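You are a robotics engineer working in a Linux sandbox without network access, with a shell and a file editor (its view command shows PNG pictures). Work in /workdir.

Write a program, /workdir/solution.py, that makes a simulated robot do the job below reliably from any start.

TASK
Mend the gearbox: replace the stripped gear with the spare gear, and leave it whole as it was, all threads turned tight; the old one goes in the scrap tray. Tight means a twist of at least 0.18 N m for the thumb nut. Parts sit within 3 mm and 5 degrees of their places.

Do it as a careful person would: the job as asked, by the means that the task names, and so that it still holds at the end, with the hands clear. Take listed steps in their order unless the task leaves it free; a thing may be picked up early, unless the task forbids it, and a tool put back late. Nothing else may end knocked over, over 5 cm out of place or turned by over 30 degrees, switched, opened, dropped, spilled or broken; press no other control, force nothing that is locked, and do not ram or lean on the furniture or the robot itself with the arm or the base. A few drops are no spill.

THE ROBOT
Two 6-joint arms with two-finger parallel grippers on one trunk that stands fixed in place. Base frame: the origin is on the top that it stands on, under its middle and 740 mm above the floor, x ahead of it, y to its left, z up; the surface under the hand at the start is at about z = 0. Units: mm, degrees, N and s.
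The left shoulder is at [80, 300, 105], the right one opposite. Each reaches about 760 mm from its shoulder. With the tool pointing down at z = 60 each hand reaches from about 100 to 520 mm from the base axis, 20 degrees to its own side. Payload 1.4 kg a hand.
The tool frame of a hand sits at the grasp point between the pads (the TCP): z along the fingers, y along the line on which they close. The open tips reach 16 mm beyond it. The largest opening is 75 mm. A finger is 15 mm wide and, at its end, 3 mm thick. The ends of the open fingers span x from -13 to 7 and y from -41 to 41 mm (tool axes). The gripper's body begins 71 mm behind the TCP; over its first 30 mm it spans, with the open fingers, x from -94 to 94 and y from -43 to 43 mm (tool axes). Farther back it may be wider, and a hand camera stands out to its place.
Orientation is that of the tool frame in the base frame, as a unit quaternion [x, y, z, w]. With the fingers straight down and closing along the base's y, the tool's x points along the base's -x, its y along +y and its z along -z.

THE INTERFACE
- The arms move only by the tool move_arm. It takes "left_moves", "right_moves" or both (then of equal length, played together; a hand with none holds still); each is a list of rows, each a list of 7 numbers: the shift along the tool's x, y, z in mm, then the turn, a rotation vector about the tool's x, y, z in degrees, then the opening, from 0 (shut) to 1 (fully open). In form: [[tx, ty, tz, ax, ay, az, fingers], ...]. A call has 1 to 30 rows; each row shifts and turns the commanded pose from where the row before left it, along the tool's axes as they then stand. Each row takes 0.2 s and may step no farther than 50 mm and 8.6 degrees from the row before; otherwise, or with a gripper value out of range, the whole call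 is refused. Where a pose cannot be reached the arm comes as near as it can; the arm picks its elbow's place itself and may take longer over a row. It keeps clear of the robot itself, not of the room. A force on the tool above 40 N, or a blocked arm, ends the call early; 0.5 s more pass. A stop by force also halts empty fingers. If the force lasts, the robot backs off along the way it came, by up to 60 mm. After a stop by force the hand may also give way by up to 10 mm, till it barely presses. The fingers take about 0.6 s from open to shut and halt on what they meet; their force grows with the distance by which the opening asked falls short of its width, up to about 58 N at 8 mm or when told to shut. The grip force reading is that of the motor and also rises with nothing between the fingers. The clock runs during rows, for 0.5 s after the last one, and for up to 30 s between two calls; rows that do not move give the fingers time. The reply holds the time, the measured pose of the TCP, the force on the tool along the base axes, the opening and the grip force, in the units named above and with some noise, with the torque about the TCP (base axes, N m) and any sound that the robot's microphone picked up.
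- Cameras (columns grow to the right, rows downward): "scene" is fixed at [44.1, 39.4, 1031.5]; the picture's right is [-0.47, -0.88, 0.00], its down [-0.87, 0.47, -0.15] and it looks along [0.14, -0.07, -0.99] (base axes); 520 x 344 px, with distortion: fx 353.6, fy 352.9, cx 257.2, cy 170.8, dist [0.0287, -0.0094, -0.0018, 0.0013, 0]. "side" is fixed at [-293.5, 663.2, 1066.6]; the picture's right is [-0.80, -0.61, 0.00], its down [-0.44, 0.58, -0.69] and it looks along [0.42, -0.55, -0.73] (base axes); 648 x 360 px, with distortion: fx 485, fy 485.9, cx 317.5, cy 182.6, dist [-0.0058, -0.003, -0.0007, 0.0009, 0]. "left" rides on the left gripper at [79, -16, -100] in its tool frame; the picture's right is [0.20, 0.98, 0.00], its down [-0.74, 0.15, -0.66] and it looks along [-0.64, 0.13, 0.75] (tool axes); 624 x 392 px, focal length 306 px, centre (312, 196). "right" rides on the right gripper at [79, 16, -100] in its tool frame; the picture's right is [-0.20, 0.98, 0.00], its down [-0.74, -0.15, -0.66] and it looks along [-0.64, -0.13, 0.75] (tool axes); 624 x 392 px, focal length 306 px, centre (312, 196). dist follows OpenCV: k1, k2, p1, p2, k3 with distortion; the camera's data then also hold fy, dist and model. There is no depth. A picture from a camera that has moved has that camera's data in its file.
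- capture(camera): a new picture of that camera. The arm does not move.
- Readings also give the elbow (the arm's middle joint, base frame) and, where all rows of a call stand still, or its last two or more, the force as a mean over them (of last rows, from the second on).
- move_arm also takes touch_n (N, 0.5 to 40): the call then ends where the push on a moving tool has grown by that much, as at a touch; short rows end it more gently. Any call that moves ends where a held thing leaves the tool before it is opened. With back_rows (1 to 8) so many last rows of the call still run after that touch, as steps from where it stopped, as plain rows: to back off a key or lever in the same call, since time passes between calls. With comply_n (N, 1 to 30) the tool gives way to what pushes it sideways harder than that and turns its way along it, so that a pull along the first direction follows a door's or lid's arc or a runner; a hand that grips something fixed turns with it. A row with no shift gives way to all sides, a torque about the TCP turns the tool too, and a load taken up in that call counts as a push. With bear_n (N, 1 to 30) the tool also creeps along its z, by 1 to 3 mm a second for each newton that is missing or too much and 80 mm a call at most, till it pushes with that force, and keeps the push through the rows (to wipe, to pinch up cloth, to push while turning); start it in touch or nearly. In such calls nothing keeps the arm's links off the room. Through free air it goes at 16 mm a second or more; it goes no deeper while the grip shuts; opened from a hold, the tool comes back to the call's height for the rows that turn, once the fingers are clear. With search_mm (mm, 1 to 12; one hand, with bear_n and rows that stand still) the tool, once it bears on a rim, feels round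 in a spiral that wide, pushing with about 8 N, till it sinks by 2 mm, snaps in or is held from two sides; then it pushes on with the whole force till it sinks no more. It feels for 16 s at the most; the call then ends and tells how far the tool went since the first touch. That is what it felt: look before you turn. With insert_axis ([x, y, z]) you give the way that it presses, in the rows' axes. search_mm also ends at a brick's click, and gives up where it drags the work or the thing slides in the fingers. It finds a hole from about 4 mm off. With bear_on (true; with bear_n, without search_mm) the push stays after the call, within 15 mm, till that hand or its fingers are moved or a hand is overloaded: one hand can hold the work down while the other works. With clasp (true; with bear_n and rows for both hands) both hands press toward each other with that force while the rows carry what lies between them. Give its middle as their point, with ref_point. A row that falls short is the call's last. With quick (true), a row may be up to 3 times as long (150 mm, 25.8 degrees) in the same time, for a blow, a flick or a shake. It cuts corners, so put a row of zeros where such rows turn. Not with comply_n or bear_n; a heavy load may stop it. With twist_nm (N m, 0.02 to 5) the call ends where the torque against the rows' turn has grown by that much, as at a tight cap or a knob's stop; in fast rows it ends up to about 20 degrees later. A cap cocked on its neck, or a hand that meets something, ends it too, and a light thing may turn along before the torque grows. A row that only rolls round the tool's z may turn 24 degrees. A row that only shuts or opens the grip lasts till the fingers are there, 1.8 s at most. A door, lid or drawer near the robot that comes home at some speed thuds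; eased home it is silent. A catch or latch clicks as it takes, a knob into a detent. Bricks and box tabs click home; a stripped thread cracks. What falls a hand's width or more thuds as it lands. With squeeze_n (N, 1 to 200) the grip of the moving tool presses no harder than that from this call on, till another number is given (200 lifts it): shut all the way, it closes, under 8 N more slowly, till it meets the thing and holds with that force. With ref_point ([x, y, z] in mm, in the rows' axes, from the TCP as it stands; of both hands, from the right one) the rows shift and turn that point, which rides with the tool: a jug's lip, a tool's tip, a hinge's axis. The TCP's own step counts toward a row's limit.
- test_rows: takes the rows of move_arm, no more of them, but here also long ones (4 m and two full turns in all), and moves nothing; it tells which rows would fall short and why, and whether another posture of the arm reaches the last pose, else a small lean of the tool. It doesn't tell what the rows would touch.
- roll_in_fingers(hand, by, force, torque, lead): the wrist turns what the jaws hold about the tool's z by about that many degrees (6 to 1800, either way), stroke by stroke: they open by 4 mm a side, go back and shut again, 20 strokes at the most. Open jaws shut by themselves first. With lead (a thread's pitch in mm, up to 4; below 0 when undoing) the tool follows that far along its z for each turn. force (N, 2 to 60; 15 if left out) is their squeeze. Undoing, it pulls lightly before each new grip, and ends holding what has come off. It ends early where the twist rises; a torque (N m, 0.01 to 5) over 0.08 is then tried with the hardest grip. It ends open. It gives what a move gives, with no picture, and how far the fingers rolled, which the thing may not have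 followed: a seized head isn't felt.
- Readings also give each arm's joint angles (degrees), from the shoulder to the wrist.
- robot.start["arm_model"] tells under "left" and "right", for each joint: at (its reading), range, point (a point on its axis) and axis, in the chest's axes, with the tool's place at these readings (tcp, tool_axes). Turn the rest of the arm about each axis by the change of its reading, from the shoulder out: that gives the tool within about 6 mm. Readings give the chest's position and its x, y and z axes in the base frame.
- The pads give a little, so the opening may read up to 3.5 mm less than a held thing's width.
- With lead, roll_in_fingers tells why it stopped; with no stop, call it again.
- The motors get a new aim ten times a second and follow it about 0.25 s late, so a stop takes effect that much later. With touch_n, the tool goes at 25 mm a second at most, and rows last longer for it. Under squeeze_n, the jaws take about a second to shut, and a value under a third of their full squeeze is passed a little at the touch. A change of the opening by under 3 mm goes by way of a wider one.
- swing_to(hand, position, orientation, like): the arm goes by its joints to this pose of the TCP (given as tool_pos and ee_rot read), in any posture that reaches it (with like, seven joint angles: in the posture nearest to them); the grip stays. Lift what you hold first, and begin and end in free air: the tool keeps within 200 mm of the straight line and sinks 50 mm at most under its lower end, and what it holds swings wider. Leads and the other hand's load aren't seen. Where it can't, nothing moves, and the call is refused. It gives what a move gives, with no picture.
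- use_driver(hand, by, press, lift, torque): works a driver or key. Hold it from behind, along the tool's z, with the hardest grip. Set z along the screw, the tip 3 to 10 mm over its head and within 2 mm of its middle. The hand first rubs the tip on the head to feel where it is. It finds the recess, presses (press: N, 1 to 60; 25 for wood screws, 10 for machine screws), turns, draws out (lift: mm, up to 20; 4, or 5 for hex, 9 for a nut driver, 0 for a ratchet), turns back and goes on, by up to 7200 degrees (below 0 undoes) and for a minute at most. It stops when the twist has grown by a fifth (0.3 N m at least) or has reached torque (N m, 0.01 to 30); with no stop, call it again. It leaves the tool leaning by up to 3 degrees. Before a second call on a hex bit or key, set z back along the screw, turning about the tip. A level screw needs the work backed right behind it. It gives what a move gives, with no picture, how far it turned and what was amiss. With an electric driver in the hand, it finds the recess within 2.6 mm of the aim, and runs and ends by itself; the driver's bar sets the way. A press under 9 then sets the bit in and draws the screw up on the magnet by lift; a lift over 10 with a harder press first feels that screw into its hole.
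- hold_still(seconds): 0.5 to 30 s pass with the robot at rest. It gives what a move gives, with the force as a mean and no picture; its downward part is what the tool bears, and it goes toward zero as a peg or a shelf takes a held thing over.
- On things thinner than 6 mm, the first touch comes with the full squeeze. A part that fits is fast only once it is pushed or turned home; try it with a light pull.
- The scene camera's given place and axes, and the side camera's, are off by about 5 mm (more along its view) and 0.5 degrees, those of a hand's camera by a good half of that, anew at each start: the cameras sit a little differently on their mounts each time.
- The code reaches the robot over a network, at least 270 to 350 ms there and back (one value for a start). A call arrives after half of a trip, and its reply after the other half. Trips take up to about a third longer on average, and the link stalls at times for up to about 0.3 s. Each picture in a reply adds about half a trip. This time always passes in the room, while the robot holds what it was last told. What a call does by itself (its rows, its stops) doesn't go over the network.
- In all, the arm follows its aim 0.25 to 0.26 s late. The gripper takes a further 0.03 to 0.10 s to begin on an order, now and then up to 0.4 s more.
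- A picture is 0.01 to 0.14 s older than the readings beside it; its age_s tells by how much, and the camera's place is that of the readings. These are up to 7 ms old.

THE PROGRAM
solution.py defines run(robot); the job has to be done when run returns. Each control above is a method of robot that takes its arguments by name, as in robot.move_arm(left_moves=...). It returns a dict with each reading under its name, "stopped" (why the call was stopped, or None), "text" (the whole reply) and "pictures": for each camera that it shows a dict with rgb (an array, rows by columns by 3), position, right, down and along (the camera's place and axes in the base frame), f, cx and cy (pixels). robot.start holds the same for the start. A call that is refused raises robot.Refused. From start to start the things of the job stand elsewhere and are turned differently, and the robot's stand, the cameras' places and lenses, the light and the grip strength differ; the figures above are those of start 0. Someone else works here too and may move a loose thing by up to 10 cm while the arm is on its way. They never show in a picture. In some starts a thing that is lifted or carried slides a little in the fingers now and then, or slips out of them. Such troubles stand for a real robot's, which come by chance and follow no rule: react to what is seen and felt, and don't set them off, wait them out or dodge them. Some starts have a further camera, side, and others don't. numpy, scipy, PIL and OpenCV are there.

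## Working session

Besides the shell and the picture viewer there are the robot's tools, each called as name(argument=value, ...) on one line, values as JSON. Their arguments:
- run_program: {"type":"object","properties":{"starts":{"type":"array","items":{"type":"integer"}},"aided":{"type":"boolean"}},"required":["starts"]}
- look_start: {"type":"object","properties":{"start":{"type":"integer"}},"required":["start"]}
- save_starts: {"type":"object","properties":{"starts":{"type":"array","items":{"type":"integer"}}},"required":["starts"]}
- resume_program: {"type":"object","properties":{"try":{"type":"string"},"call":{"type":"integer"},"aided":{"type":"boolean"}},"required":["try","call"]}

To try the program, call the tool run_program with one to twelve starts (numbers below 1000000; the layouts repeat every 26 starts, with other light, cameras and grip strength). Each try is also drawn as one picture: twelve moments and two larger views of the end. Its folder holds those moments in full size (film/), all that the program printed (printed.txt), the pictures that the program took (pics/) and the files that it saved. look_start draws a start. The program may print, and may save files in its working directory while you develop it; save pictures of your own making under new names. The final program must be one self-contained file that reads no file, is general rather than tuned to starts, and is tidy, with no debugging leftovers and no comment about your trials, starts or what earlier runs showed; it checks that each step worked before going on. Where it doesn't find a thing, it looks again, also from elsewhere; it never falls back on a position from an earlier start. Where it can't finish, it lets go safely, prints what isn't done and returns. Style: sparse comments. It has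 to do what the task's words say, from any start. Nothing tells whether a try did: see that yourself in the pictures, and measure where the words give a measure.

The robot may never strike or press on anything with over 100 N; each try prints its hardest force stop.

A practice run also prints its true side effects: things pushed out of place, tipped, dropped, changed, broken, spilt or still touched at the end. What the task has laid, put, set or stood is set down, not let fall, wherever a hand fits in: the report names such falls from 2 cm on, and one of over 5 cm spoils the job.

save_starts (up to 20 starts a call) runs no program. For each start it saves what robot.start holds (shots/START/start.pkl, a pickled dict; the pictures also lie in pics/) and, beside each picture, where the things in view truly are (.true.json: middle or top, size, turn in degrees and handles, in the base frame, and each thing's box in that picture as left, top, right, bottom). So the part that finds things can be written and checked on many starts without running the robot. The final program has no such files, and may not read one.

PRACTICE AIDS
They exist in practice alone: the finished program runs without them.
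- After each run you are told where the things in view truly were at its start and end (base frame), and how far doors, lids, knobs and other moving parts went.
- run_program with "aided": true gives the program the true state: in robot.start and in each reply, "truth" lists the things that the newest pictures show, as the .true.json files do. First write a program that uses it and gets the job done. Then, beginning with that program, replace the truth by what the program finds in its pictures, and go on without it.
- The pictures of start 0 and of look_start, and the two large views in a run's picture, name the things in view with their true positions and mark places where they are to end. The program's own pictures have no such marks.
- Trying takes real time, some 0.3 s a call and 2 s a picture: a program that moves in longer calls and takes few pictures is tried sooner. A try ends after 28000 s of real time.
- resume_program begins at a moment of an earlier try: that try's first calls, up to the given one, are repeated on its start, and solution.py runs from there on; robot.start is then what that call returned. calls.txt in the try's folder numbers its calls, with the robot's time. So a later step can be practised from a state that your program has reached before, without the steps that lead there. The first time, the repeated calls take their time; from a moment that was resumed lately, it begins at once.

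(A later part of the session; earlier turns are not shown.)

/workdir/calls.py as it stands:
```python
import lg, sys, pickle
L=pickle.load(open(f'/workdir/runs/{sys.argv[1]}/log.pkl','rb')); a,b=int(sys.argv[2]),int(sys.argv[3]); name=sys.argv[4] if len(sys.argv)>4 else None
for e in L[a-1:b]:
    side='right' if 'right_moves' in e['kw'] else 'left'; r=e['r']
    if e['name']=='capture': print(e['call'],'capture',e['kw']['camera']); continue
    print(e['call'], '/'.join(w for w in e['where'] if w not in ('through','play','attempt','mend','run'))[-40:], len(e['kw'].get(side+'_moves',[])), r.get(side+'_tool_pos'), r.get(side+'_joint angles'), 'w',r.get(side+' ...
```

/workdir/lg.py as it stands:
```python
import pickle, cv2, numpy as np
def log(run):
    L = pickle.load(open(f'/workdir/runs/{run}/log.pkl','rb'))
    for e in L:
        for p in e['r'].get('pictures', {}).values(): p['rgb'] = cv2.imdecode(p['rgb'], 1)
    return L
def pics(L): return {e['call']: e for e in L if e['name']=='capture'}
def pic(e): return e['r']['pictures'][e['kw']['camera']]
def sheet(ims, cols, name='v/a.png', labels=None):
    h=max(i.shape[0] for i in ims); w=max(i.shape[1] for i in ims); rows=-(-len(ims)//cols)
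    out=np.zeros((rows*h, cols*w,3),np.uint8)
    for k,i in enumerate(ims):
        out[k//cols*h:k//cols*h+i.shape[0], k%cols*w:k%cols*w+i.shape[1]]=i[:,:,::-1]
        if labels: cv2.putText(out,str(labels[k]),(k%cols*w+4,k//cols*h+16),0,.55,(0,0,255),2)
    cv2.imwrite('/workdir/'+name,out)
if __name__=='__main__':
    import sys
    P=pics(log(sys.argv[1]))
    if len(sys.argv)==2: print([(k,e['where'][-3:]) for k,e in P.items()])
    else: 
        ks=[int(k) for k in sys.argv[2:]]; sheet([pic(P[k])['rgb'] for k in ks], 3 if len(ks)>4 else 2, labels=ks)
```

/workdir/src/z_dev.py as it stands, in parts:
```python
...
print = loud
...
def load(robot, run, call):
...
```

run_program(starts=[400,402,403,404,405], aided=true)

```text
start 400: the program ran to its end; ended at 424 s after 238 calls; force stops 0; side effects: none; picture: runs/026_start400/film.png
truly, at the start (base frame, mm): output gear middle [259.0, 75.0, 66.0], turned -135.0 degrees; spare gear middle [259.0, -58.0, 14.0], turned 159.0 degrees; bearing plate middle [278.0, 94.0, 87.0], turned -135.0 degrees; thumb nut middle [329.0, 145.0, 92.0], turned -135.0 degrees; thumb nut middle [227.0, 43.0, 92.0], turned -135.0 degrees; stripped gear middle [285.0, 102.0, 66.0], turned -135.0 degrees; scrap top [428.0, 224.0, 4.0], turned 153.0 degrees; scrap tray middle [428.0, 224.0, 14.0], turned 153.0 degrees; box of circlips middle [292.0, -415.0, 37.0], turned -137.0 degrees; box of motor brushes middle [202.0, -517.0, 37.0], turned -132.0 degrees; gearbox leaflet middle [554.0, -50.0, 133.0], turned -126.0 degrees
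truly, at the end (base frame, mm): motor pinion middle [309.0, 125.0, 61.0], turned -135.0 degrees; output gear middle [259.0, 75.0, 66.0], turned -135.0 degrees; spare gear middle [259.0, -58.0, 14.0], turned 159.0 degrees; bearing plate middle [278.0, 94.0, 87.0], turned -135.0 degrees; thumb nut middle [286.0, 308.0, 7.0], turned -180.0 degrees; thumb nut middle [287.0, 101.0, 101.0], turned -102.0 degrees; stripped gear middle [285.0, 102.0, 66.0], turned -135.0 degrees; scrap top [428.0, 224.0, 4.0], turned 153.0 degrees; box of motor brushes middle [202.0, -517.0, 37.0], turned -132.0 degrees; box of circlips middle [292.0, -415.0, 37.0], turned -137.0 degrees; scrap tray middle [428.0, 224.0, 14.0], turned 153.0 degrees
[155 321s] the thumb nut slipped out of the fingers; trying again
[172 344s] no grip on the bearing plate; trying again
[190 364s] no grip on the bearing plate; trying again
[205 380s] no grip on the bearing plate; trying again
[220 397s] no grip on the bearing plate; trying again
[236 414s] no grip on the bearing plate; giving up
[236 414s] Stopped: the bearing plate could not be handled. Not done: lift off the bearing plate, scrap the stripped gear, fit the spare gear, put the
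[238 424s] end

start 402: the program ran to its end; ended at 857 s after 494 calls; force stops 0; side effects: none; picture: runs/026_start402/film.png
truly, at the start (base frame, mm): motor pinion middle [330.0, -43.0, 61.0], turned -90.0 degrees; output gear middle [330.0, -114.0, 66.0], turned -90.0 degrees; spare gear middle [218.0, -222.0, 14.0], turned 74.0 degrees; bearing plate middle [330.0, -87.0, 87.0], turned -90.0 degrees; thumb nut middle [330.0, -15.0, 92.0], turned -90.0 degrees; thumb nut middle [330.0, -159.0, 92.0], turned -90.0 degrees; stripped gear middle [330.0, -76.0, 66.0], turned -90.0 degrees; scrap top [361.0, 195.0, 4.0], turned -75.0 degrees; scrap tray middle [361.0, 195.0, 14.0], turned -75.0 degrees; gearbox leaflet middle [533.0, -133.0, 133.0], turned -82.0 degrees; box of circlips middle [700.0, -438.0, 37.0], turned -92.0 degrees; box of motor brushes middle [708.0, -573.0, 37.0], turned -87.0 degrees
truly, at the end (base frame, mm): motor pinion middle [330.0, -43.0, 61.0], turned -87.0 degrees; output gear middle [330.0, -114.0, 66.0], turned -92.0 degrees; spare gear middle [330.0, -76.0, 66.0], turned 99.0 degrees; bearing plate middle [330.0, -87.0, 87.0], turned -90.0 degrees; thumb nut middle [330.0, -15.0, 91.0], turned 118.0 degrees; thumb nut middle [330.0, -159.0, 91.0], turned 109.0 degrees; stripped gear middle [368.0, 207.0, 18.0], turned -31.0 degrees; scrap top [362.0, 197.0, 4.0], turned -75.0 degrees; scrap tray middle [362.0, 197.0, 14.0], turned -75.0 degrees
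[494 856s] end

start 403: the program ran to its end; ended at 847 s after 473 calls; force stops 0; side effects: none; picture: runs/026_start403/film.png
truly, at the start (base frame, mm): motor pinion middle [299.0, -115.0, 61.0], turned -45.0 degrees; output gear middle [349.0, -166.0, 66.0], turned -45.0 degrees; spare gear middle [159.0, -163.0, 14.0], turned -133.0 degrees; bearing plate middle [330.0, -146.0, 87.0], turned -45.0 degrees; thumb nut middle [279.0, -95.0, 92.0], turned -45.0 degrees; thumb nut middle [381.0, -197.0, 92.0], turned -45.0 degrees; stripped gear middle [323.0, -139.0, 66.0], turned -45.0 degrees; scrap top [170.0, -1.0, 4.0], turned -53.0 degrees; gearbox leaflet middle [482.0, 96.0, 133.0], turned -40.0 degrees; scrap tray middle [170.0, -1.0, 14.0], turned -53.0 degrees
truly, at the end (base frame, mm): motor pinion middle [299.0, -115.0, 61.0], turned -47.0 degrees; output gear middle [349.0, -166.0, 66.0], turned -45.0 degrees; spare gear middle [323.0, -139.0, 66.0], turned -177.0 degrees; bearing plate middle [330.0, -147.0, 87.0], turned -45.0 degrees; thumb nut middle [261.0, -308.0, 7.0], turned -168.0 degrees; stripped gear middle [170.0, -2.0, 18.0], turned -21.0 degrees; scrap top [170.0, -1.0, 4.0], turned -53.0 degrees; cross screwdriver middle [-183.0, 522.0, 101.0], turned -45.0 degrees; tool block middle [-212.0, 552.0, 35.0], turned -45.0 degrees; electric cross screwdriver middle [-243.0, 581.0, 159.0], turned -45.0 degrees; electric cross screwdriver shaft middle [-242.0, 581.0, 55.0], turned to -0.0 degrees (shut 0.0, open 360.0); scrap tray middle [170.0, -1.0, 14.0], turned -53.0 degrees
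truly, parts that move: electric cross screwdriver shaft turns from 0 (shut) to 360 (open) degrees: -0 at the start, -0 to -0 on the way, -0 at the end
[151 319s] the thumb nut slipped out of the fingers; trying again
[270 475s] the bearing plate slipped out of the fingers; trying again
[338 579s] the thumb nut is no longer where it was seen; trying again
[372 644s] the thumb nut is no longer where it was seen; trying again
[403 705s] the thumb nut was not found; trying again
[437 770s] the thumb nut is no longer where it was seen; trying again
[471 836s] the thumb nut is no longer where it was seen; giving up
[471 836s] Stopped: the thumb nut could not be handled. Not done: tighten a thumb nut, tighten a thumb nut.
[473 847s] end

start 404: the program ran to its end; ended at 891 s after 518 calls; force stops 0; side effects: none; picture: runs/026_start404/film.png
truly, at the start (base frame, mm): motor pinion middle [380.0, 196.0, 61.0], turned -135.0 degrees; output gear middle [329.0, 146.0, 66.0], turned -135.0 degrees; spare gear middle [184.0, -40.0, 14.0], turned 8.0 degrees; bearing plate middle [349.0, 165.0, 87.0], turned -135.0 degrees; thumb nut middle [400.0, 216.0, 92.0], turned -135.0 degrees; thumb nut middle [298.0, 114.0, 92.0], turned -135.0 degrees; stripped gear middle [356.0, 172.0, 66.0], turned -135.0 degrees; scrap top [549.0, 260.0, 4.0], turned -173.0 degrees; box of circlips middle [362.0, -345.0, 37.0], turned -137.0 degrees; box of motor brushes middle [273.0, -446.0, 37.0], turned -132.0 degrees; scrap tray middle [549.0, 260.0, 14.0], turned -173.0 degrees; gearbox leaflet middle [567.0, -43.0, 133.0], turned -134.0 degrees
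truly, at the end (base frame, mm): motor pinion middle [380.0, 196.0, 61.0], turned -130.0 degrees; output gear middle [329.0, 146.0, 66.0], turned -135.0 degrees; spare gear middle [356.0, 172.0, 66.0], turned 41.0 degrees; bearing plate middle [349.0, 165.0, 87.0], turned -135.0 degrees; thumb nut middle [400.0, 216.0, 91.0], turned 79.0 degrees; thumb nut middle [298.0, 114.0, 91.0], turned 92.0 degrees; stripped gear middle [550.0, 261.0, 18.0], turned -97.0 degrees; scrap top [549.0, 260.0, 4.0], turned -173.0 degrees; box of motor brushes middle [273.0, -446.0, 37.0], turned -132.0 degrees; box of circlips middle [362.0, -345.0, 37.0], turned -137.0 degrees
[518 891s] end

start 405: the program ran to its end; ended at 911 s after 508 calls; force stops 0; side effects: none; picture: runs/026_start405/film.png
truly, at the start (base frame, mm): motor pinion middle [380.0, 196.0, 61.0], turned -135.0 degrees; output gear middle [329.0, 146.0, 66.0], turned -135.0 degrees; spare gear middle [133.0, 124.0, 14.0], turned -135.0 degrees; bearing plate middle [349.0, 165.0, 87.0], turned -135.0 degrees; thumb nut middle [400.0, 216.0, 92.0], turned -135.0 degrees; thumb nut middle [298.0, 114.0, 92.0], turned -135.0 degrees; stripped gear middle [356.0, 172.0, 66.0], turned -135.0 degrees; scrap top [495.0, 341.0, 4.0], turned -15.0 degrees; box of circlips middle [362.0, -345.0, 37.0], turned -137.0 degrees; scrap tray middle [495.0, 341.0, 14.0], turned -15.0 degrees; box of motor brushes middle [273.0, -446.0, 37.0], turned -132.0 degrees; gearbox leaflet middle [540.0, -10.0, 133.0], turned -131.0 degrees
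truly, at the end (base frame, mm): motor pinion middle [380.0, 196.0, 61.0], turned -131.0 degrees; output gear middle [329.0, 146.0, 66.0], turned -128.0 degrees; spare gear middle [356.0, 172.0, 66.0], turned -99.0 degrees; bearing plate middle [348.0, 165.0, 87.0], turned -135.0 degrees; thumb nut middle [400.0, 216.0, 91.0], turned 92.0 degrees; thumb nut middle [298.0, 114.0, 91.0], turned 86.0 degrees; stripped gear middle [495.0, 342.0, 18.0], turned -89.0 degrees; scrap top [495.0, 341.0, 4.0], turned -15.0 degrees; box of motor brushes middle [273.0, -446.0, 37.0], turned -132.0 degrees; box of circlips middle [362.0, -345.0, 37.0], turned -137.0 degrees; scrap tray middle [495.0, 341.0, 14.0], turned -15.0 degrees
[508 911s] end
```

```bash
cd /workdir; python calls.py 026_start400 148 160 nut | cut -c1-330; echo; python calls.py 026_start403 145 156 nut | cut -c1-330; echo; python calls.py 026_start403 264 274 plate | cut -c1-330; python - <<'E'
import pickle
for run,c in (('026_start400',155),('026_start403',151),('026_start403',270)):
    L=pickle.load(open(f'/workdir/runs/{run}/log.pkl','rb')); e=L[c-1]
    print(e['r']['text']); print(e['kw'])
E
```

```text
148 <module>/remove/pick/unscrew/regrip/grip 1 [225.3, 39.4, 110.3] [50.6, 4.3, 0.0, 103.3, 70.9, 91.8, 101.0] w 40.9 0.0 [1.3, -1.2, 1.2] 0.01 ([286.0, 308.0, 7.0], -180.0, 0) ([227.0, 43.0, 97.0], 44.0, 0)
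149 >/remove/pick/unscrew/regrip/stroke/move 13 [223.0, 32.3, 113.6] [67.1, 4.8, 0.0, 102.5, 71.0, 91.0, -102.2] w 40.9 0.0 [2.8, -6.3, 2.7] 0.08 ([286.0, 308.0, 7.0], -180.0, 0) ([227.0, 43.0, 97.0], 44.0, 0)
150 nscrew/regrip/close_round/settle/correct 1 [223.4, 34.5, 112.9] [66.9, 4.4, 0.0, 103.0, 70.9, 91.1, -102.4] w 40.9 0.0 [0.5, -3.4, 0.4] 0.03 ([286.0, 308.0, 7.0], -180.0, 0) ([227.0, 43.0, 97.0], 44.0, 0)
151 unscrew/regrip/close_round/close_on/grip 1 [223.3, 35.0, 112.1] [66.8, 4.4, 0.0, 103.2, 70.9, 91.0, -102.4] w 24.1 39.7 [0.1, -0.8, 0.4] -0.04 ([286.0, 308.0, 7.0], -180.0, 0) ([227.0, 43.0, 97.0], 44.0, 0)
152 <module>/remove/pick/unscrew/stroke/move 13 [225.6, 38.3, 110.8] [50.8, 4.4, 0.0, 102.9, 71.0, 92.0, 101.0] w 24.1 39.8 [5.1, -5.5, 2.6] -0.09 ([286.0, 308.0, 7.0], -180.0, 0) ([227.0, 43.0, 98.0], -95.0, 1)
153 odule>/remove/pick/unscrew/pull_off/move 2 [226.6, 38.4, 118.5] [50.6, 4.5, 0.0, 101.1, 72.8, 92.0, 101.0] w 24.1 40.2 [0.5, 0.0, -2.0] 0.01 ([286.0, 308.0, 7.0], -180.0, 0) ([227.0, 42.0, 105.0], -95.0, 1)
154 odule>/remove/pick/unscrew/pull_off/move 2 [226.1, 38.0, 125.5] [50.7, 4.5, 0.0, 99.6, 74.4, 92.0, 101.1] w 24.1 40.0 [-0.7, 1.6, -2.7] -0.1 ([286.0, 308.0, 7.0], -180.0, 0) ([228.0, 42.0, 112.0], -95.0, 1)
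155 un_code/<module>/remove/park/travel/move 23 [319.6, 144.2, 144.7] [24.8, 9.5, 0.0, 89.4, 78.9, 91.7, 58.1] w 0.0 9.5 [2.2, 0.4, 0.8] -0.02 ([286.0, 308.0, 7.0], -180.0, 0) ([287.0, 100.0, 101.0], -102.0, 0)
156 _as_main/_run_code/<module>/recover/grip 1 [319.5, 144.2, 144.6] [24.8, 9.5, 0.0, 89.4, 78.9, 91.6, 58.1] w 40.0 0.1 [1.7, -1.2, 0.4] -0.03 ([286.0, 308.0, 7.0], -180.0, 0) ([287.0, 100.0, 101.0], -102.0, 0)
157 _as_main/_run_code/<module>/recover/move 3 [317.9, 146.1, 169.3] [24.6, 9.6, 0.0, 83.7, 84.4, 91.6, 58.1] w 40.0 0.1 [0.4, -1.1, -1.8] 0.07 ([286.0, 308.0, 7.0], -180.0, 0) ([287.0, 100.0, 101.0], -102.0, 0)
158 code/<module>/recover/on_pin/travel/move 17 [234.7, 48.5, 134.7] [56.0, 15.1, 0.0, 84.9, 77.7, 91.1, -1.1] w 74.9 0.1 [0.4, 1.2, -0.5] 0.01 ([286.0, 308.0, 7.0], -180.0, 0) ([287.0, 100.0, 101.0], -102.0, 0)
159 capture left
160 code/<module>/recover/on_pin/travel/move 7 [233.2, 48.1, 134.5] [52.7, 13.9, 0.0, 86.3, 77.3, 91.2, 24.4] w 74.9 0.1 [1.4, -3.0, 1.6] -0.02 ([286.0, 308.0, 7.0], -180.0, 0) ([287.0, 100.0, 101.0], -102.0, 0)

145 <module>/remove/pick/unscrew/regrip/grip 1 [380.1, -196.3, 108.4] [24.3, 12.5, 0.0, 94.1, 74.3, 88.1, -102.2] w 41.2 0.0 [-0.6, 0.3, -0.3] -0.01 ([261.0, -308.0, 7.0], -168.0, 0) ([381.0, -197.0, 97.0], 129.0, 0)
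146 >/remove/pick/unscrew/regrip/stroke/move 13 [381.3, -196.6, 110.4] [9.9, 11.5, 0.0, 95.4, 73.1, 88.7, 102.5] w 41.2 0.0 [6.0, 1.0, 1.6] 0.1 ([261.0, -308.0, 7.0], -168.0, 0) ([381.0, -197.0, 97.0], 129.0, 0)
147 unscrew/regrip/close_round/close_on/grip 1 [382.1, -196.9, 110.7] [9.8, 11.6, 0.0, 95.3, 73.0, 88.8, 102.6] w 23.9 42.3 [2.3, 0.4, -0.1] 0.04 ([261.0, -308.0, 7.0], -168.0, 0) ([381.0, -197.0, 97.0], 129.0, 0)
148 <module>/remove/pick/unscrew/stroke/move 13 [380.6, -196.7, 109.6] [24.3, 11.9, 0.0, 94.6, 73.7, 88.1, -102.4] w 23.9 41.8 [3.7, 1.8, 2.6] -0.07 ([261.0, -308.0, 7.0], -168.0, 0) ([381.0, -197.0, 98.0], -11.0, 0)
149 odule>/remove/pick/unscrew/pull_off/move 2 [379.9, -196.0, 116.6] [24.4, 11.9, 0.0, 93.0, 75.6, 88.1, -102.5] w 23.9 41.9 [-0.1, -0.4, -1.5] 0.01 ([261.0, -308.0, 7.0], -168.0, 0) ([381.0, -197.0, 105.0], -11.0, 0)
150 odule>/remove/pick/unscrew/pull_off/move 2 [380.0, -196.4, 124.0] [24.4, 11.9, 0.0, 91.3, 77.3, 88.1, -102.6] w 23.9 41.7 [-2.2, -0.8, -2.0] 0.0 ([261.0, -308.0, 7.0], -168.0, 0) ([381.0, -197.0, 112.0], -11.0, 0)
151 un_code/<module>/remove/park/travel/move 26 [357.4, -311.5, 144.2] [1.4, 13.4, 0.0, 85.0, 81.1, 88.6, -31.4] w 0.1 32.9 [-2.9, -0.5, -2.6] -0.05 ([261.0, -308.0, 7.0], -168.0, 0) ([1.0, -45.0, 13.0], -29.0, 89)
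152 _as_main/_run_code/<module>/recover/grip 1 [357.4, -311.6, 144.2] [1.4, 13.4, 0.0, 85.0, 81.1, 88.5, -31.7] w 40.2 0.0 [-1.4, -0.5, -1.0] -0.02 ([261.0, -308.0, 7.0], -168.0, 0) ([-6.0, -29.0, 12.0], 112.0, 87)
153 _as_main/_run_code/<module>/recover/move 3 [357.4, -312.2, 169.3] [1.3, 14.1, 0.0, 78.3, 86.9, 88.5, -31.8] w 40.2 0.1 [-4.2, -0.6, -2.8] -0.04 ([261.0, -308.0, 7.0], -168.0, 0) ([-6.0, -29.0, 12.0], 112.0, 87)
154 code/<module>/recover/on_pin/travel/move 8 [370.6, -185.8, 133.0] [21.1, 22.4, 0.0, 75.7, 81.4, 88.1, -13.7] w 75.0 0.0 [3.4, 1.0, 2.0] 0.02 ([261.0, -308.0, 7.0], -168.0, 0) ([-6.0, -29.0, 12.0], 112.0, 87)
155 capture right
156 code/<module>/recover/on_pin/travel/move 7 [369.1, -188.1, 132.8] [23.9, 19.8, 0.0, 79.3, 80.8, 88.1, -40.6] w 75.0 0.0 [4.5, 1.2, 2.1] -0.01 ([261.0, -308.0, 7.0], -168.0, 0) ([-6.0, -29.0, 12.0], 112.0, 87)

264 capture right
265 nstall/pick/fetch/take_up/settle/correct 1 [407.1, -398.7, 20.2] [-16.6, 32.1, 0.0, 87.2, 60.3, 88.8, 1.6] w 32.0 0.2 [-9.4, 3.1, -0.5] 0.06 ([403.0, -407.0, 7.0], -108.0, 0)
266 nstall/pick/fetch/take_up/settle/correct 1 [407.7, -398.0, 20.3] [-16.5, 32.1, 0.0, 87.2, 60.2, 88.7, 1.5] w 32.0 0.0 [-7.1, 1.4, -0.7] 0.03 ([403.0, -407.0, 7.0], -108.0, 0)
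267 install/pick/fetch/take_up/close_on/grip 1 [407.5, -399.3, 20.4] [-16.8, 32.3, 0.0, 87.0, 60.5, 88.6, 1.5] w 16.9 40.5 [-6.4, 2.3, 0.2] 0.0 ([403.0, -408.0, 7.0], -108.0, 0)
268 <module>/install/pick/fetch/take_up/move 4 [407.4, -398.3, 39.0] [-16.6, 31.9, 0.0, 83.4, 65.1, 88.6, 1.5] w 18.8 0.5 [1.6, -0.2, -3.2] -0.06 ([403.0, -407.0, 19.0], -108.0, 8)
269 capture right
270 e/<module>/install/thread_on/travel/move 15 [408.1, -398.7, 43.0] [-16.7, 31.4, 0.0, 83.2, 65.3, 88.5, 1.4] w 0.0 41.4 [2.0, 0.5, 1.1] -0.01 ([403.0, -407.0, 7.0], -108.0, 0)
271 _as_main/_run_code/<module>/recover/grip 1 [408.0, -398.4, 43.1] [-16.7, 31.4, 0.0, 83.2, 65.4, 88.4, 1.4] w 31.9 0.0 [-0.2, 0.6, 0.1] -0.03 ([403.0, -407.0, 7.0], -108.0, 0)
272 _as_main/_run_code/<module>/recover/move 3 [407.7, -398.5, 61.7] [-16.7, 31.0, 0.0, 79.5, 69.8, 88.5, 1.7] w 31.9 0.1 [-0.7, 0.8, -1.3] 0.02 ([403.0, -407.0, 7.0], -108.0, 0)
273 code/<module>/recover/on_pin/travel/move 14 [324.1, -140.9, 131.4] [31.9, 17.2, 0.0, 83.2, 79.3, 88.1, -13.3] w 75.0 0.1 [5.3, 3.4, 3.3] -0.09 ([403.0, -407.0, 7.0], -108.0, 0)
274 capture right
clock: 320.8
left_tool_pos: [319.6, 144.2, 144.7]
left_ee_rot: [-0.287, 0.958, -0.002, 0.024]
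left_wrist_force: [2.2, 0.4, 0.8]
left_wrist_torque: [-0.02, -0.03, -0.02]
left_width: 0.0
left_grasp_force: 9.5
left_joint angles: [24.8, 9.5, 0.0, 89.4, 78.9, 91.7, 58.1]
left_elbow: [116.5, 272.5, 365.7]
right_tool_pos: [103.6, -421.8, 144.0]
right_ee_rot: [0.574, 0.819, 0.0, 0.001]
right_wrist_force: [-0.4, 0.3, -0.3]
right_wrist_torque: [0.02, -0.02, 0.03]
right_width: 75.0
right_grasp_force: 0.1
right_joint angles: [-70.3, -21.5, 0.0, 117.6, 83.9, 89.9, -0.2]
right_elbow: [34.4, -228.2, 353.3]
left joints allow a turn about the tool's z of: [190.0, -60.0]
chest position: [0.0, -0.1, 105.0]
chest axes: [[1.0, 0.0, 0.0], [0.0, 1.0, 0.0], [0.0, 0.0, 1.0]]
stopped in row 11 (left hand): the held thing left the tool; the commanded pose is now the measured one
{'left_moves': [[-1.0, 0.6, -16.0, -0.0, -0.0, 0.5, 0.0], [-16.4, -4.1, 0.5, -0.1, -0.1, 2.0, 0.0], [-16.9, -2.7, 0.6, -0.0, -0.1, 2.0, 0.0], [-17.5, -1.0, 0.6, -0.1, -0.1, 2.0, 0.0], [-16.8, 0.4, 0.5, -0.1, -0.1, 2.0, 0.0], [-16.9, 2.0, 0.6, -0.0, -0.1, 2.0, 0.0], [-17.1, 3.5, 0.6, -0.1, -0.1, 2.0, 0.0], [-15.9, 5.0, 0.5, -0.1, -0.0, 2.0, 0.0], [-15.8, 6.4, 0.5, -0.1, -0.1, 2.0, 0.0], [-15.4, 7.8, 0.5, -0.1, -0.0, 2.1, 0.0], [-14.0, 9.1, 0.5, -0.1, -0.1, 2.0, 0.0], [-13.5, 10.3, 0.4, -0.0, -0.0, 2.0, 0.0], [-12.7, 11.5, 0.5, -0.1, -0.0, 2.0, 0.0], [-16.4, 19.0, 0.6, -0.2, -0.1, 3.0, 0.0], [-14.4, 21.0, 0.6, -0.1, 0.0, 3.0, 0.0], [-10.7, 22.6, 0.5, -0.2, 0.1, 3.1, 0.0], [-8.3, 23.9, 0.4, -0.1, -0.0, 3.0, 0.0], [-4.3, 24.7, 0.4, -0.1, 0.0, 3.0, 0.0], [-1.6, 25.0, 0.3, -0.2, 0.1, 3.0, 0.0], [-2.5, -0.4, 23.2, 0.1, 0.0, 0.0, 0.0], [-0.4, -0.4, 23.2, -0.0, 0.0, 0.0, 0.0], [1.6, -0.4, 22.9, -0.0, -0.0, 0.0, 0.0], [3.5, -0.5, 22.5, 0.0, -0.0, 0.0, 0.0]]}
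clock: 319.4
left_tool_pos: [105.2, 423.0, 145.8]
left_ee_rot: [-0.573, 0.819, 0.001, 0.0]
left_wrist_force: [0.2, -1.0, -0.4]
left_wrist_torque: [-0.02, 0.01, -0.01]
left_width: 75.0
left_grasp_force: 0.2
left_joint angles: [-69.8, -21.1, 0.0, 116.9, 84.1, 90.1, 0.2]
left_elbow: [32.8, 231.7, 350.6]
right_tool_pos: [357.4, -311.5, 144.2]
right_ee_rot: [-0.282, 0.959, 0.011, 0.008]
right_wrist_force: [-2.9, -0.5, -2.6]
right_wrist_torque: [0.06, 0.05, -0.05]
right_width: 0.1
right_grasp_force: 32.9
right_joint angles: [1.4, 13.4, 0.0, 85.0, 81.1, 88.6, -31.4]
right_elbow: [143.0, -298.6, 363.4]
right joints allow a turn about the tool's z of: [160.0, -80.0]
chest position: [-0.1, 0.2, 105.0]
chest axes: [[1.0, 0.0, 0.0], [0.0, 1.0, 0.0], [0.0, 0.0, 1.0]]
heard: thud
stopped in row 17 (right hand): the held thing left the tool; the commanded pose is now the measured one
{'right_moves': [[-0.2, 0.9, -15.5, 0.2, 0.0, 0.4, 0.0], [7.9, 5.7, -0.4, 0.1, 0.0, 6.6, 0.0], [7.9, 4.9, -0.3, 0.1, 0.1, 6.7, 0.0], [8.0, 4.2, -0.3, 0.0, -0.0, 6.7, 0.0], [7.8, 3.4, -0.3, 0.1, -0.0, 6.6, 0.0], [7.7, 2.7, -0.3, 0.1, -0.0, 6.7, 0.0], [7.5, 1.9, -0.3, 0.1, -0.1, 6.6, 0.0], [7.2, 1.3, -0.3, 0.1, 0.0, 6.7, 0.0], [9.2, 0.6, -0.4, 0.0, 0.0, 6.6, 0.0], [8.8, -0.2, -0.5, 0.1, -0.0, 6.7, 0.0], [8.4, -0.9, -0.4, 0.1, -0.1, 6.6, 0.0], [7.8, -1.7, -0.4, 0.1, 0.0, 6.7, 0.0], [7.3, -2.3, -0.4, 0.0, -0.0, 6.6, 0.0], [6.6, -2.9, -0.4, 0.1, -0.1, 6.7, 0.0], [5.8, -3.5, -0.4, 0.1, -0.0, 6.7, 0.0], [7.5, -4.1, -0.4, 0.0, -0.1, 6.6, 0.0], [6.7, -4.6, -0.4, 0.1, -0.0, 6.7, 0.0], [5.8, -5.1, -0.4, 0.0, -0.1, 6.6, 0.0], [5.0, -5.4, -0.3, 0.1, -0.0, 6.7, 0.0], [4.1, -5.9, -0.4, 0.0, -0.1, 6.6, 0.0], [3.2, -6.0, -0.3, 0.1, -0.1, 6.7, 0.0], [2.3, -6.3, -0.4, 0.0, -0.0, 6.6, 0.0], [-2.9, -0.7, 23.0, -0.0, -0.0, 0.0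, 0.0], [-0.9, -0.7, 23.0, -0.1, -0.0, 0.0, 0.0], [1.1, -0.7, 22.7, -0.0, -0.1, 0.0, 0.0], [3.2, -0.7, 22.4, -0.0, 0.0, 0.0, 0.0]]}
clock: 475.4
left_tool_pos: [105.3, 423.2, 145.9]
left_ee_rot: [-0.573, 0.819, 0.001, 0.0]
left_wrist_force: [-0.7, -0.7, -1.5]
left_wrist_torque: [-0.01, 0.0, 0.01]
left_width: 75.0
left_grasp_force: 0.1
left_joint angles: [-69.8, -21.0, 0.0, 116.9, 84.1, 90.1, 0.2]
left_elbow: [32.8, 231.7, 350.6]
right_tool_pos: [408.1, -398.7, 43.0]
right_ee_rot: [0.157, 0.987, 0.013, 0.003]
right_wrist_force: [2.0, 0.5, 1.1]
right_wrist_torque: [0.0, 0.03, -0.01]
right_width: 0.0
right_grasp_force: 41.4
right_joint angles: [-16.7, 31.4, 0.0, 83.2, 65.3, 88.5, 1.4]
right_elbow: [210.1, -347.1, 331.3]
right joints allow a turn about the tool's z of: [120.0, -120.0]
chest position: [-0.1, 0.2, 105.0]
chest axes: [[1.0, 0.0, 0.0], [0.0, 1.0, 0.0], [0.0, 0.0, 1.0]]
stopped in row 1 (right hand): the held thing left the tool; the commanded pose is now the measured one
{'right_moves': [[-3.5, 0.7, -24.5, -0.0, -0.3, -0.0, 0.0], [-1.4, 0.6, -24.6, -0.0, -0.2, -0.1, 0.0], [1.0, 0.6, -24.7, -0.1, -0.3, 0.0, 0.0], [3.1, 0.6, -24.5, 0.0, -0.2, -0.0, 0.0], [7.5, 29.2, 0.7, -0.1, 0.6, -6.3, 0.0], [6.7, 28.9, 0.8, -0.0, 0.6, -6.3, 0.0], [5.9, 28.8, 0.7, -0.1, 0.2, -6.4, 0.0], [5.1, 28.4, 0.9, 0.0, 0.1, -6.3, 0.0], [4.4, 28.1, 0.6, -0.1, 0.2, -6.3, 0.0], [3.7, 27.8, 0.9, -0.0, 0.1, -6.3, 0.0], [2.9, 27.4, 0.6, -0.1, 0.1, -6.3, 0.0], [2.3, 27.0, 0.8, -0.0, 0.1, -6.3, 0.0], [1.7, 26.7, 0.6, -0.1, 0.2, -6.3, 0.0], [1.0, 26.3, 0.8, -0.1, 0.1, -6.3, 0.0], [0.0, 0.0, -0.9, -0.4, 1.2, 0.0, 0.0]]}
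```

```bash
cd /workdir; awk -F'[][ ]' '$2>=151 && $2<=175' runs/026_start403/trace.txt | cut -c1-220; echo; awk -F'[][ ]' '$2>=320 && $2<=375' runs/026_start403/trace.txt | cut -c1-220 | head -50; python lg.py 026_start403 | tr ')' '\n' | tail -45 | head -30 | cut -c1-80 | tr '\n' ' '
```

```text
[151 319s]   !! ['heard: thud', 'stopped in row 17 (right hand): the held thing left the tool; the commanded pose is now the measured one']
[151 319s] the thumb nut slipped out of the fingers; trying again
[151 319s] == recover thumb nut
[155 324s] sight 0.93 214 [-0.04 -0.06  1.48  0.04  0.29  0.05]
[155 324s] measure thumb nut False 0.01 1 [-0.03 -0.02 -0.76  0.02 -0.03  0.  ] [ 373.69 -198.22   85.5 ] tilt 0.0 ([261.0, -308.0, 7.0], -168.0, 0)
[157 327s] sight 0.88 287 [-0.15  0.15  0.52 -0.02 -0.04  0.  ]
[157 327s] measure thumb nut False 0.00 0 [-0.01  0.    0.02 -0.   -0.01 -0.  ] [ 373.69 -198.22   85.5 ] tilt 0.0 ([261.0, -308.0, 7.0], -168.0, 0)
[157 327s] == remove thumb nut
[157 327s] == remove bearing plate
[159 330s] sight 0.93 296 [-0.3   0.52  1.06  0.05  0.29 -0.16]
[161 333s] settle 0.89 [-0.19 -0.12  0.13 -0.17 -0.03  0.1 ]
[162 334s] settle 0.29 [-0.25 -0.03  0.06 -0.15 -0.1   0.17]
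[163 334s] sight 0.92 295 [-0.22 -0.38 -0.68 -0.1   0.    0.04]
[163 334s] settle 0.36 [-0.29  0.03  0.01 -0.15 -0.15  0.22]
[164 337s] close_on bearing plate 16.9 41.3 [ 1.73  0.03 20.72]
[166 339s] sight 0.87 117 [-0.48 -0.23  0.14  0.05 -0.18 -0.05]
[166 339s] measure bearing plate True 0.94 150 [ 0.44  0.06 -0.03  0.13  0.17 -0.17] [ 316.14 -139.55  100.53] tilt 0.4 ([331.0, -146.0, 106.0], -45.0, 0)
[166 339s] == park
[166 339s] free_spot [ 396 -396] 163.11938
[168 344s] measure bearing plate True 0.94 191 [ 0.03  0.01 -0.03  0.13  0.03  0.02] [ 399.02 -396.56   34.86] tilt 0.6 ([403.0, -407.0, 40.0], -108.0, 1)

[321 551s] measure thumb nut False 0.00 0 [0. 0. 0. 0. 0. 0.] [ 349.52 -311.37    0.  ] tilt 0.0 ([261.0, -308.0, 7.0], -168.0, 0)
[323 554s] measure thumb nut False 0.00 0 [0. 0. 0. 0. 0. 0.] [ 349.52 -311.37    0.  ] tilt 0.0 ([261.0, -308.0, 7.0], -168.0, 0)
[325 558s] measure thumb nut False 0.00 0 [0. 0. 0. 0. 0. 0.] [ 349.52 -311.37    0.  ] tilt 0.0 []
[327 562s] measure thumb nut False 0.08 4 [ 6.33 -5.13  0.8   0.    0.    0.  ] [ 349.52 -311.37    0.  ] tilt 0.0 ([261.0, -308.0, 7.0], -168.0, 0)
[329 566s] measure thumb nut False 0.00 0 [0. 0. 0. 0. 0. 0.] [ 349.52 -311.37    0.  ] tilt 0.0 []
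[331 569s] measure thumb nut False 0.00 0 [0. 0. 0. 0. 0. 0.] [ 349.52 -311.37    0.  ] tilt 0.0 ([261.0, -308.0, 7.0], -168.0, 0)
[333 572s] measure thumb nut False 0.00 0 [0. 0. 0. 0. 0. 0.] [ 349.52 -311.37    0.  ] tilt 0.0 ([261.0, -308.0, 7.0], -168.0, 0)
[335 576s] measure thumb nut True 0.88 15 [-5.97 10.44  0.45  0.    0.    0.  ] [203.93 -29.55   0.45] tilt 0.0 []
[336 576s] approach [203.93 -29.55] (0, 0)
[338 579s] measure thumb nut False 0.00 0 [-0.18  0.5   0.07 -0.   -0.   -0.  ] [203.93 -29.55   0.45] tilt 0.0 []
[338 579s] the thumb nut is no longer where it was seen; trying again
[338 579s] == recover thumb nut
[342 585s] sight 0.93 210 [-0.25 -1.01 -0.17  0.01  0.03  0.25]
[342 585s] measure thumb nut False 0.01 1 [-0.03 -0.02 -0.74  0.02 -0.04 -0.  ] [ 373.69 -198.22   85.5 ] tilt 0.0 []
[344 588s] sight 0.90 297 [-0.59 -0.15  0.13  0.01 -0.05  0.05]
[344 588s] measure thumb nut False 0.03 2 [-0.01 -0.05 -1.08  0.06 -0.01  0.  ] [ 373.69 -198.22   85.5 ] tilt 0.0 []
[344 588s] == fasten thumb nut
[344 588s] == find thumb nut
[346 592s] measure thumb nut False 0.00 0 [-3.1  -0.2  -0.21 -0.   -0.    0.  ] [203.93 -29.55   0.45] tilt 0.0 []
[355 616s] measure thumb nut False 0.00 0 [0. 0. 0. 0. 0. 0.] [203.93 -29.55   0.45] tilt 0.0 ([261.0, -308.0, 7.0], -168.0, 0)
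[357 619s] measure thumb nut False 0.00 0 [0. 0. 0. 0. 0. 0.] [203.93 -29.55   0.45] tilt 0.0 ([261.0, -308.0, 7.0], -168.0, 0)
[359 623s] measure thumb nut False 0.00 0 [0. 0. 0. 0. 0. 0.] [203.93 -29.55   0.45] tilt 0.0 []
[361 627s] measure thumb nut False 0.09 5 [ 7.1  -5.88  0.92  0.    0.    0.  ] [203.93 -29.55   0.45] tilt 0.0 ([261.0, -308.0, 7.0], -168.0, 0)
[363 631s] measure thumb nut False 0.00 0 [0. 0. 0. 0. 0. 0.] [203.93 -29.55   0.45] tilt 0.0 []
[365 634s] measure thumb nut False 0.00 0 [0. 0. 0. 0. 0. 0.] [203.93 -29.55   0.45] tilt 0.0 ([261.0, -308.0, 7.0], -168.0, 0)
[367 637s] measure thumb nut False 0.00 0 [0. 0. 0. 0. 0. 0.] [203.93 -29.55   0.45] tilt 0.0 ([261.0, -308.0, 7.0], -168.0, 0)
[369 641s] measure thumb nut True 1.00 16 [-7.    9.96  0.33  0.    0.   -0.  ] [202.9  -30.04   0.33] tilt 0.0 []
[370 641s] approach [202.9  -30.04] (0, 0)
[372 644s] measure thumb nut False 0.00 0 [ 1.15  1.3   0.47 -0.    0.    0.  ] [202.9  -30.04   0.33] tilt 0.0 []
[372 644s] the thumb nut is no longer where it was seen; trying again
[372 644s] == recover thumb nut
, (383, ['find', 'guesses', 'overviews'] , (384, ['find', 'guesses', 'overviews'] , (386, ['find', 'guesses', 'overviews'] , (387, ['find', 'guesses', 'overviews'] , (389, ['take_up', 'find', 'look'] , (391, ['take_up', 'find', 'look'] , (393, ['take_up', 'find', 'look'] , (395, ['take_up', 'find', 'look'] , (397, ['take_up', 'find', 'look'] , (399, ['take_up', 'find', 'look'] , (401, ['take_up', 'find', 'look'] , (403, ['take_up', 'find', 'look'] , (407, ['on_pin', 'sight', 'look'] , (409, ['on_pin', 'sight', 'look'] , (411, ['take_up', 'find', 'look'] , (414, ['find', 'guesses', 'overviews'] , (415, ['find', 'guesses', 'overviews'] , (417, ['find', 'guesses', 'overviews'] , (418, ['find', 'guesses',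 'overviews'] , (420, ['take_up', 'find', 'look'] , (422, ['take_up', 'find', 'look'] , (424, ['take_up', 'find', 'look'] , (426, ['take_up', 'find', 'look'] , (428, ['take_up', 'find', 'look'] , (430, ['take_up', 'find', 'look'] , (432, ['take_up', 'find', 'look'] , (434, ['take_up', 'find', 'look'] , (437, ['fetch', 'take_up', 'look'] , (441, ['on_pin', 'sight', 'look'] , (443, ['on_pin', 'sight', 'look'] 
```

```bash
cd /workdir; grep -h DROP runs/020_*/trace.txt | sed 's/np.float64//g' | cut -c1-170; python - <<'E'
import pickle,glob
for f in sorted(glob.glob('/workdir/runs/*/log.pkl')):
    if any(k in f for k in ('020_','003','004','005','006','007','008','009','010','011','012')): continue
    try: L=pickle.load(open(f,'rb'))
    except Exception as ex: continue
    for i,e in enumerate(L):
        if e['name']=='move_arm' and 'left the tool' in e['r']['text'] and 'stroke' not in e.get('where',[]):
            side='right' if 'right_moves' in e['kw'] else 'left'
            print(f.split('/')[-2], e['call'], '/'.join(e['where'][-8:-3])[-45:], e['r'][side+'_tool_pos'], e['r']['text'].split('stopped in ')[-1][:7], 'of', len(e['kw'][side+'_moves']))
E
```

```text
[84 181s] DROP thumb nut remove [139. -99.  40.] [([130.0, -98.0, 7.0], 0), ([280.0, -209.0, 92.0], 0)]
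[155 324s] DROP thumb nut remove [ 332. -356.  145.] [([130.0, -98.0, 7.0], 0), ([315.0, -328.0, 7.0], 0)]
[176 354s] DROP bearing plate remove [ 410. -349.   78.] [([389.0, -339.0, 7.0], 0)]
[204 400s] DROP stripped gear scrap [152. 138.  60.] [([146.0, 138.0, 18.0], 0)]
[274 504s] DROP spare gear install [ 302. -170.  146.] [([279.0, -249.0, 14.0], 0)]
[355 606s] DROP bearing plate install [ 292. -125.  116.] [([280.0, -137.0, 87.0], 0)]
[376 634s] DROP thumb nut fasten [ 293. -208.  125.] [([130.0, -98.0, 7.0], 0), ([280.0, -209.0, 98.0], 0)]
[480 819s] DROP thumb nut fasten [292. -65. 125.] [([280.0, -65.0, 98.0], 0), ([280.0, -209.0, 91.0], 0)]
[82 184s] DROP thumb nut remove [ 304. -292.  146.] [([310.0, -260.0, 7.0], 0), ([381.0, -197.0, 92.0], 0)]
[154 339s] DROP thumb nut remove [ 263. -422.  124.] [([310.0, -260.0, 7.0], 0), ([279.0, -406.0, 7.0], 0)]
[187 388s] DROP bearing plate remove [ 140. -122.   22.] [([150.0, -129.0, 7.0], 0)]
[241 469s] DROP spare gear install [ 343. -184.  143.] [([363.0, -284.0, 14.0], 0)]
[330 590s] DROP bearing plate install [ 323. -139.  121.] [([276.0, -165.0, 67.0], 20)]
[81 178s] DROP thumb nut remove [358. 254. 145.] [([371.0, 239.0, 13.0], 0), ([298.0, 114.0, 92.0], 0)]
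[150 325s] DROP thumb nut remove [259. 291. 145.] [([371.0, 239.0, 13.0], 0), ([277.0, 245.0, 7.0], 0)]
[179 369s] DROP bearing plate remove [195. -13.  38.] [([182.0, -23.0, 7.0], 0)]
[200 406s] DROP stripped gear scrap [528. 264. 148.] [([278.0, 369.0, 14.0], 180)]
[83 180s] DROP thumb nut remove [253. 275.  39.] [([254.0, 282.0, 7.0], 0), ([298.0, 114.0, 92.0], 0)]
[149 322s] DROP thumb nut remove [358. 371.  56.] [([254.0, 282.0, 7.0], 0), ([359.0, 378.0, 7.0], 0)]
[171 357s] DROP bearing plate remove [180. -22.  36.] [([170.0, -19.0, 7.0], 0)]
[195 395s] DROP stripped gear scrap [472. 325. 146.] [([371.0, 260.0, 14.0], 180)]
[82 181s] DROP thumb nut remove [ 394. -317.   77.] [([383.0, -317.0, 67.0], 1), ([230.0, -209.0, 92.0], 0)]
[163 336s] DROP thumb nut remove [ 372. -384.  146.] [([381.0, -317.0, 7.0], 0), ([348.0, -340.0, 7.0], 0)]
[183 369s] DROP bearing plate remove [ 214. -482.  145.] [([242.0, -439.0, 7.0], 0)]
[206 412s] DROP stripped gear scrap [108. 106. 144.] [([178.0, -106.0, 17.0], 140)]
[83 182s] DROP thumb nut remove [257. 299. 123.] [([273.0, 270.0, 7.0], 0), ([227.0, 43.0, 92.0], 0)]
[154 327s] DROP thumb nut remove [305. 246. 145.] [([272.0, 272.0, 7.0], 0), ([271.0, 229.0, 7.0], 180)]
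[177 365s] DROP bearing plate remove [220. 429.  49.] [([228.0, 411.0, 7.0], 0)]
[200 404s] DROP stripped gear scrap [358. 246. 145.] [([300.0, 225.0, 14.0], 177)]
[78 176s] DROP thumb nut remove [130. -92.  56.] [([129.0, -91.0, 7.0], 0), ([280.0, -159.0, 92.0], 0)]
[152 329s] DROP thumb nut remove [ 284. -300.   50.] [([129.0, -91.0, 7.0], 0), ([279.0, -270.0, 7.0], 180)]
[170 357s] DROP bearing plate remove [ 397. -276.  145.] [([371.0, -205.0, 7.0], 0)]
[193 399s] DROP stripped gear scrap [192. 162. 145.] [([188.0, 169.0, 21.0], 140)]
[80 178s] DROP thumb nut remove [275. 270. 146.] [([283.0, 236.0, 7.0], 0), ([227.0, 43.0, 92.0], 0)]
[152 328s] DROP thumb nut remove [347. 315. 102.] [([283.0, 236.0, 7.0], 0), ([332.0, 274.0, 7.0], 0)]
[171 359s] DROP bearing plate remove [128. 105. 144.] [([201.0, 108.0, 7.0], 180)]
[193 396s] DROP stripped gear scrap [479. 318. 102.] [([477.0, 306.0, 18.0], 0)]Traceback (most recent call last):
  File "<stdin>", line 7, in <module>
KeyError: 'text'
```

```bash
cd /workdir; python - <<'E'
import pickle,glob
for f in sorted(glob.glob('/workdir/runs/*/log.pkl')):
    if f.split('/')[-2][:3] in ('020',) or int(f.split('/')[-2][:3])<13: continue
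    try: L=pickle.load(open(f,'rb'))
    except Exception as ex: continue
    for i,e in enumerate(L):
        if e['name']=='move_arm' and 'left the tool' in e['r'].get('text','') and 'stroke' not in e.get('where',[]):
            side='right' if 'right_moves' in e['kw'] else 'left'
            print(f.split('/')[-2], e['call'], '/'.join(e['where'][-8:-3])[-45:], e['r'][side+'_tool_pos'], e['r']['text'].split('stopped in ')[-1][:7], 'of', len(e['kw'][side+'_moves']))
E
python lg.py 026_start403 | tr ')' '\n' | grep -n overviews | head; cat lay.py | head -30
```

```text
015_start8 267 mend/attempt/install/thread_on/travel [401.0, -248.5, 142.4] row 10  of 15
016_start39 276 mend/attempt/install/thread_on/travel [399.9, -301.2, 139.1] row 8 ( of 15
017_start47 178 mend/attempt/remove/park/lower [149.9, 118.9, 55.9] row 1 ( of 2
023_start67 332 mend/attempt/install/thread_on/travel [102.2, -20.0, 120.2] row 5 ( of 17
023_start67 352 mend/attempt/install/thread_on/travel [94.3, -46.3, 118.6] row 5 ( of 17
026_start400 155 mend/attempt/remove/park/travel [319.6, 144.2, 144.7] row 11  of 23
026_start403 151 mend/attempt/remove/park/travel [357.4, -311.5, 144.2] row 17  of 26
026_start403 270 mend/attempt/install/thread_on/travel [408.1, -398.7, 43.0] row 1 ( of 15
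1:[(5, ['mend', 'survey', 'overviews']
2:, (6, ['mend', 'survey', 'overviews']
7:, (15, ['mend', 'survey', 'overviews']
8:, (16, ['mend', 'survey', 'overviews']
54:, (315, ['find', 'guesses', 'overviews']
55:, (316, ['find', 'guesses', 'overviews']
56:, (318, ['find', 'guesses', 'overviews']
57:, (319, ['find', 'guesses', 'overviews']
70:, (349, ['find', 'guesses', 'overviews']
71:, (350, ['find', 'guesses', 'overviews']
import json, glob, numpy as np, cv2
def things(s):
    T={}
    for f in sorted(glob.glob(f'shots/{s}/pics/*.true.json')):
        for t in json.load(open(f))['things']:
            T.setdefault(t['name'], t)
    return T
if __name__=='__main__':
    ims=[]
    for s in range(26):
        T=things(s)
        if s+26<40:
            for k,v in things(s+26).items(): T.setdefault(k,v)
        im=np.full((300,420,3),255,np.uint8)
        P=lambda x,y:(int(210-y*.3),int(240-x*.3))
        def box(c,sz,yaw,col):
            a=np.radians(yaw);R=np.array([[np.cos(a),-np.sin(a)],[np.sin(a),np.cos(a)]])
            pts=[P(*(np.array(c[:2])+R@[i*sz[0]/2,j*sz[1]/2])) for i,j in((1,1),(1,-1),(-1,-1),(-1,1))]
            cv2.polylines(im,[np.array(pts)],True,col,1)
        for n,t in T.items():
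            if 'centre' not in t: continue
            if n=='bearing plate': box(t['centre'],(192,80),t['yaw'],(255,0,0))
            elif n=='spare gear': cv2.circle(im,P(*t['centre'][:2]),7,(0,160,0),-1)
            elif n=='scrap tray': box(t['centre'],t['size'],t['yaw'],(0,0,255))
            elif n in('thumb nut','output gear','stripped gear','motor pinion'): pass
            else: box(t['centre'],t['size'],t['yaw'],(0,0,0))
        for y in(300,-300): box((45,y),(72,200),0,(128,128,128)); 
        cv2.circle(im,P(0,0),12,(128,128,128),-1)
        sd=300 if T['bearing plate']['centre'][1]>0 else -300
        cv2.circle(im,P(60,sd),int(.3*400),(200,200,200),1); cv2.circle(im,P(60,sd),int(.3*140),(200,200,200),1)
```

```bash
cd /workdir; python - <<'E'
import cv2, numpy as np
ims=[cv2.resize(cv2.imread(f'start0/pics/000_side.png')[0:200,200:648],None,fx=2.5,fy=2.5,interpolation=cv2.INTER_CUBIC), cv2.resize(cv2.imread(f'start0/pics/000_side.png')[160:360,0:448],None,fx=2.5,fy=2.5,interpolation=cv2.INTER_CUBIC)]
cv2.imwrite('v/b.png', np.vstack(ims))
E
```

```text
(no output)
```

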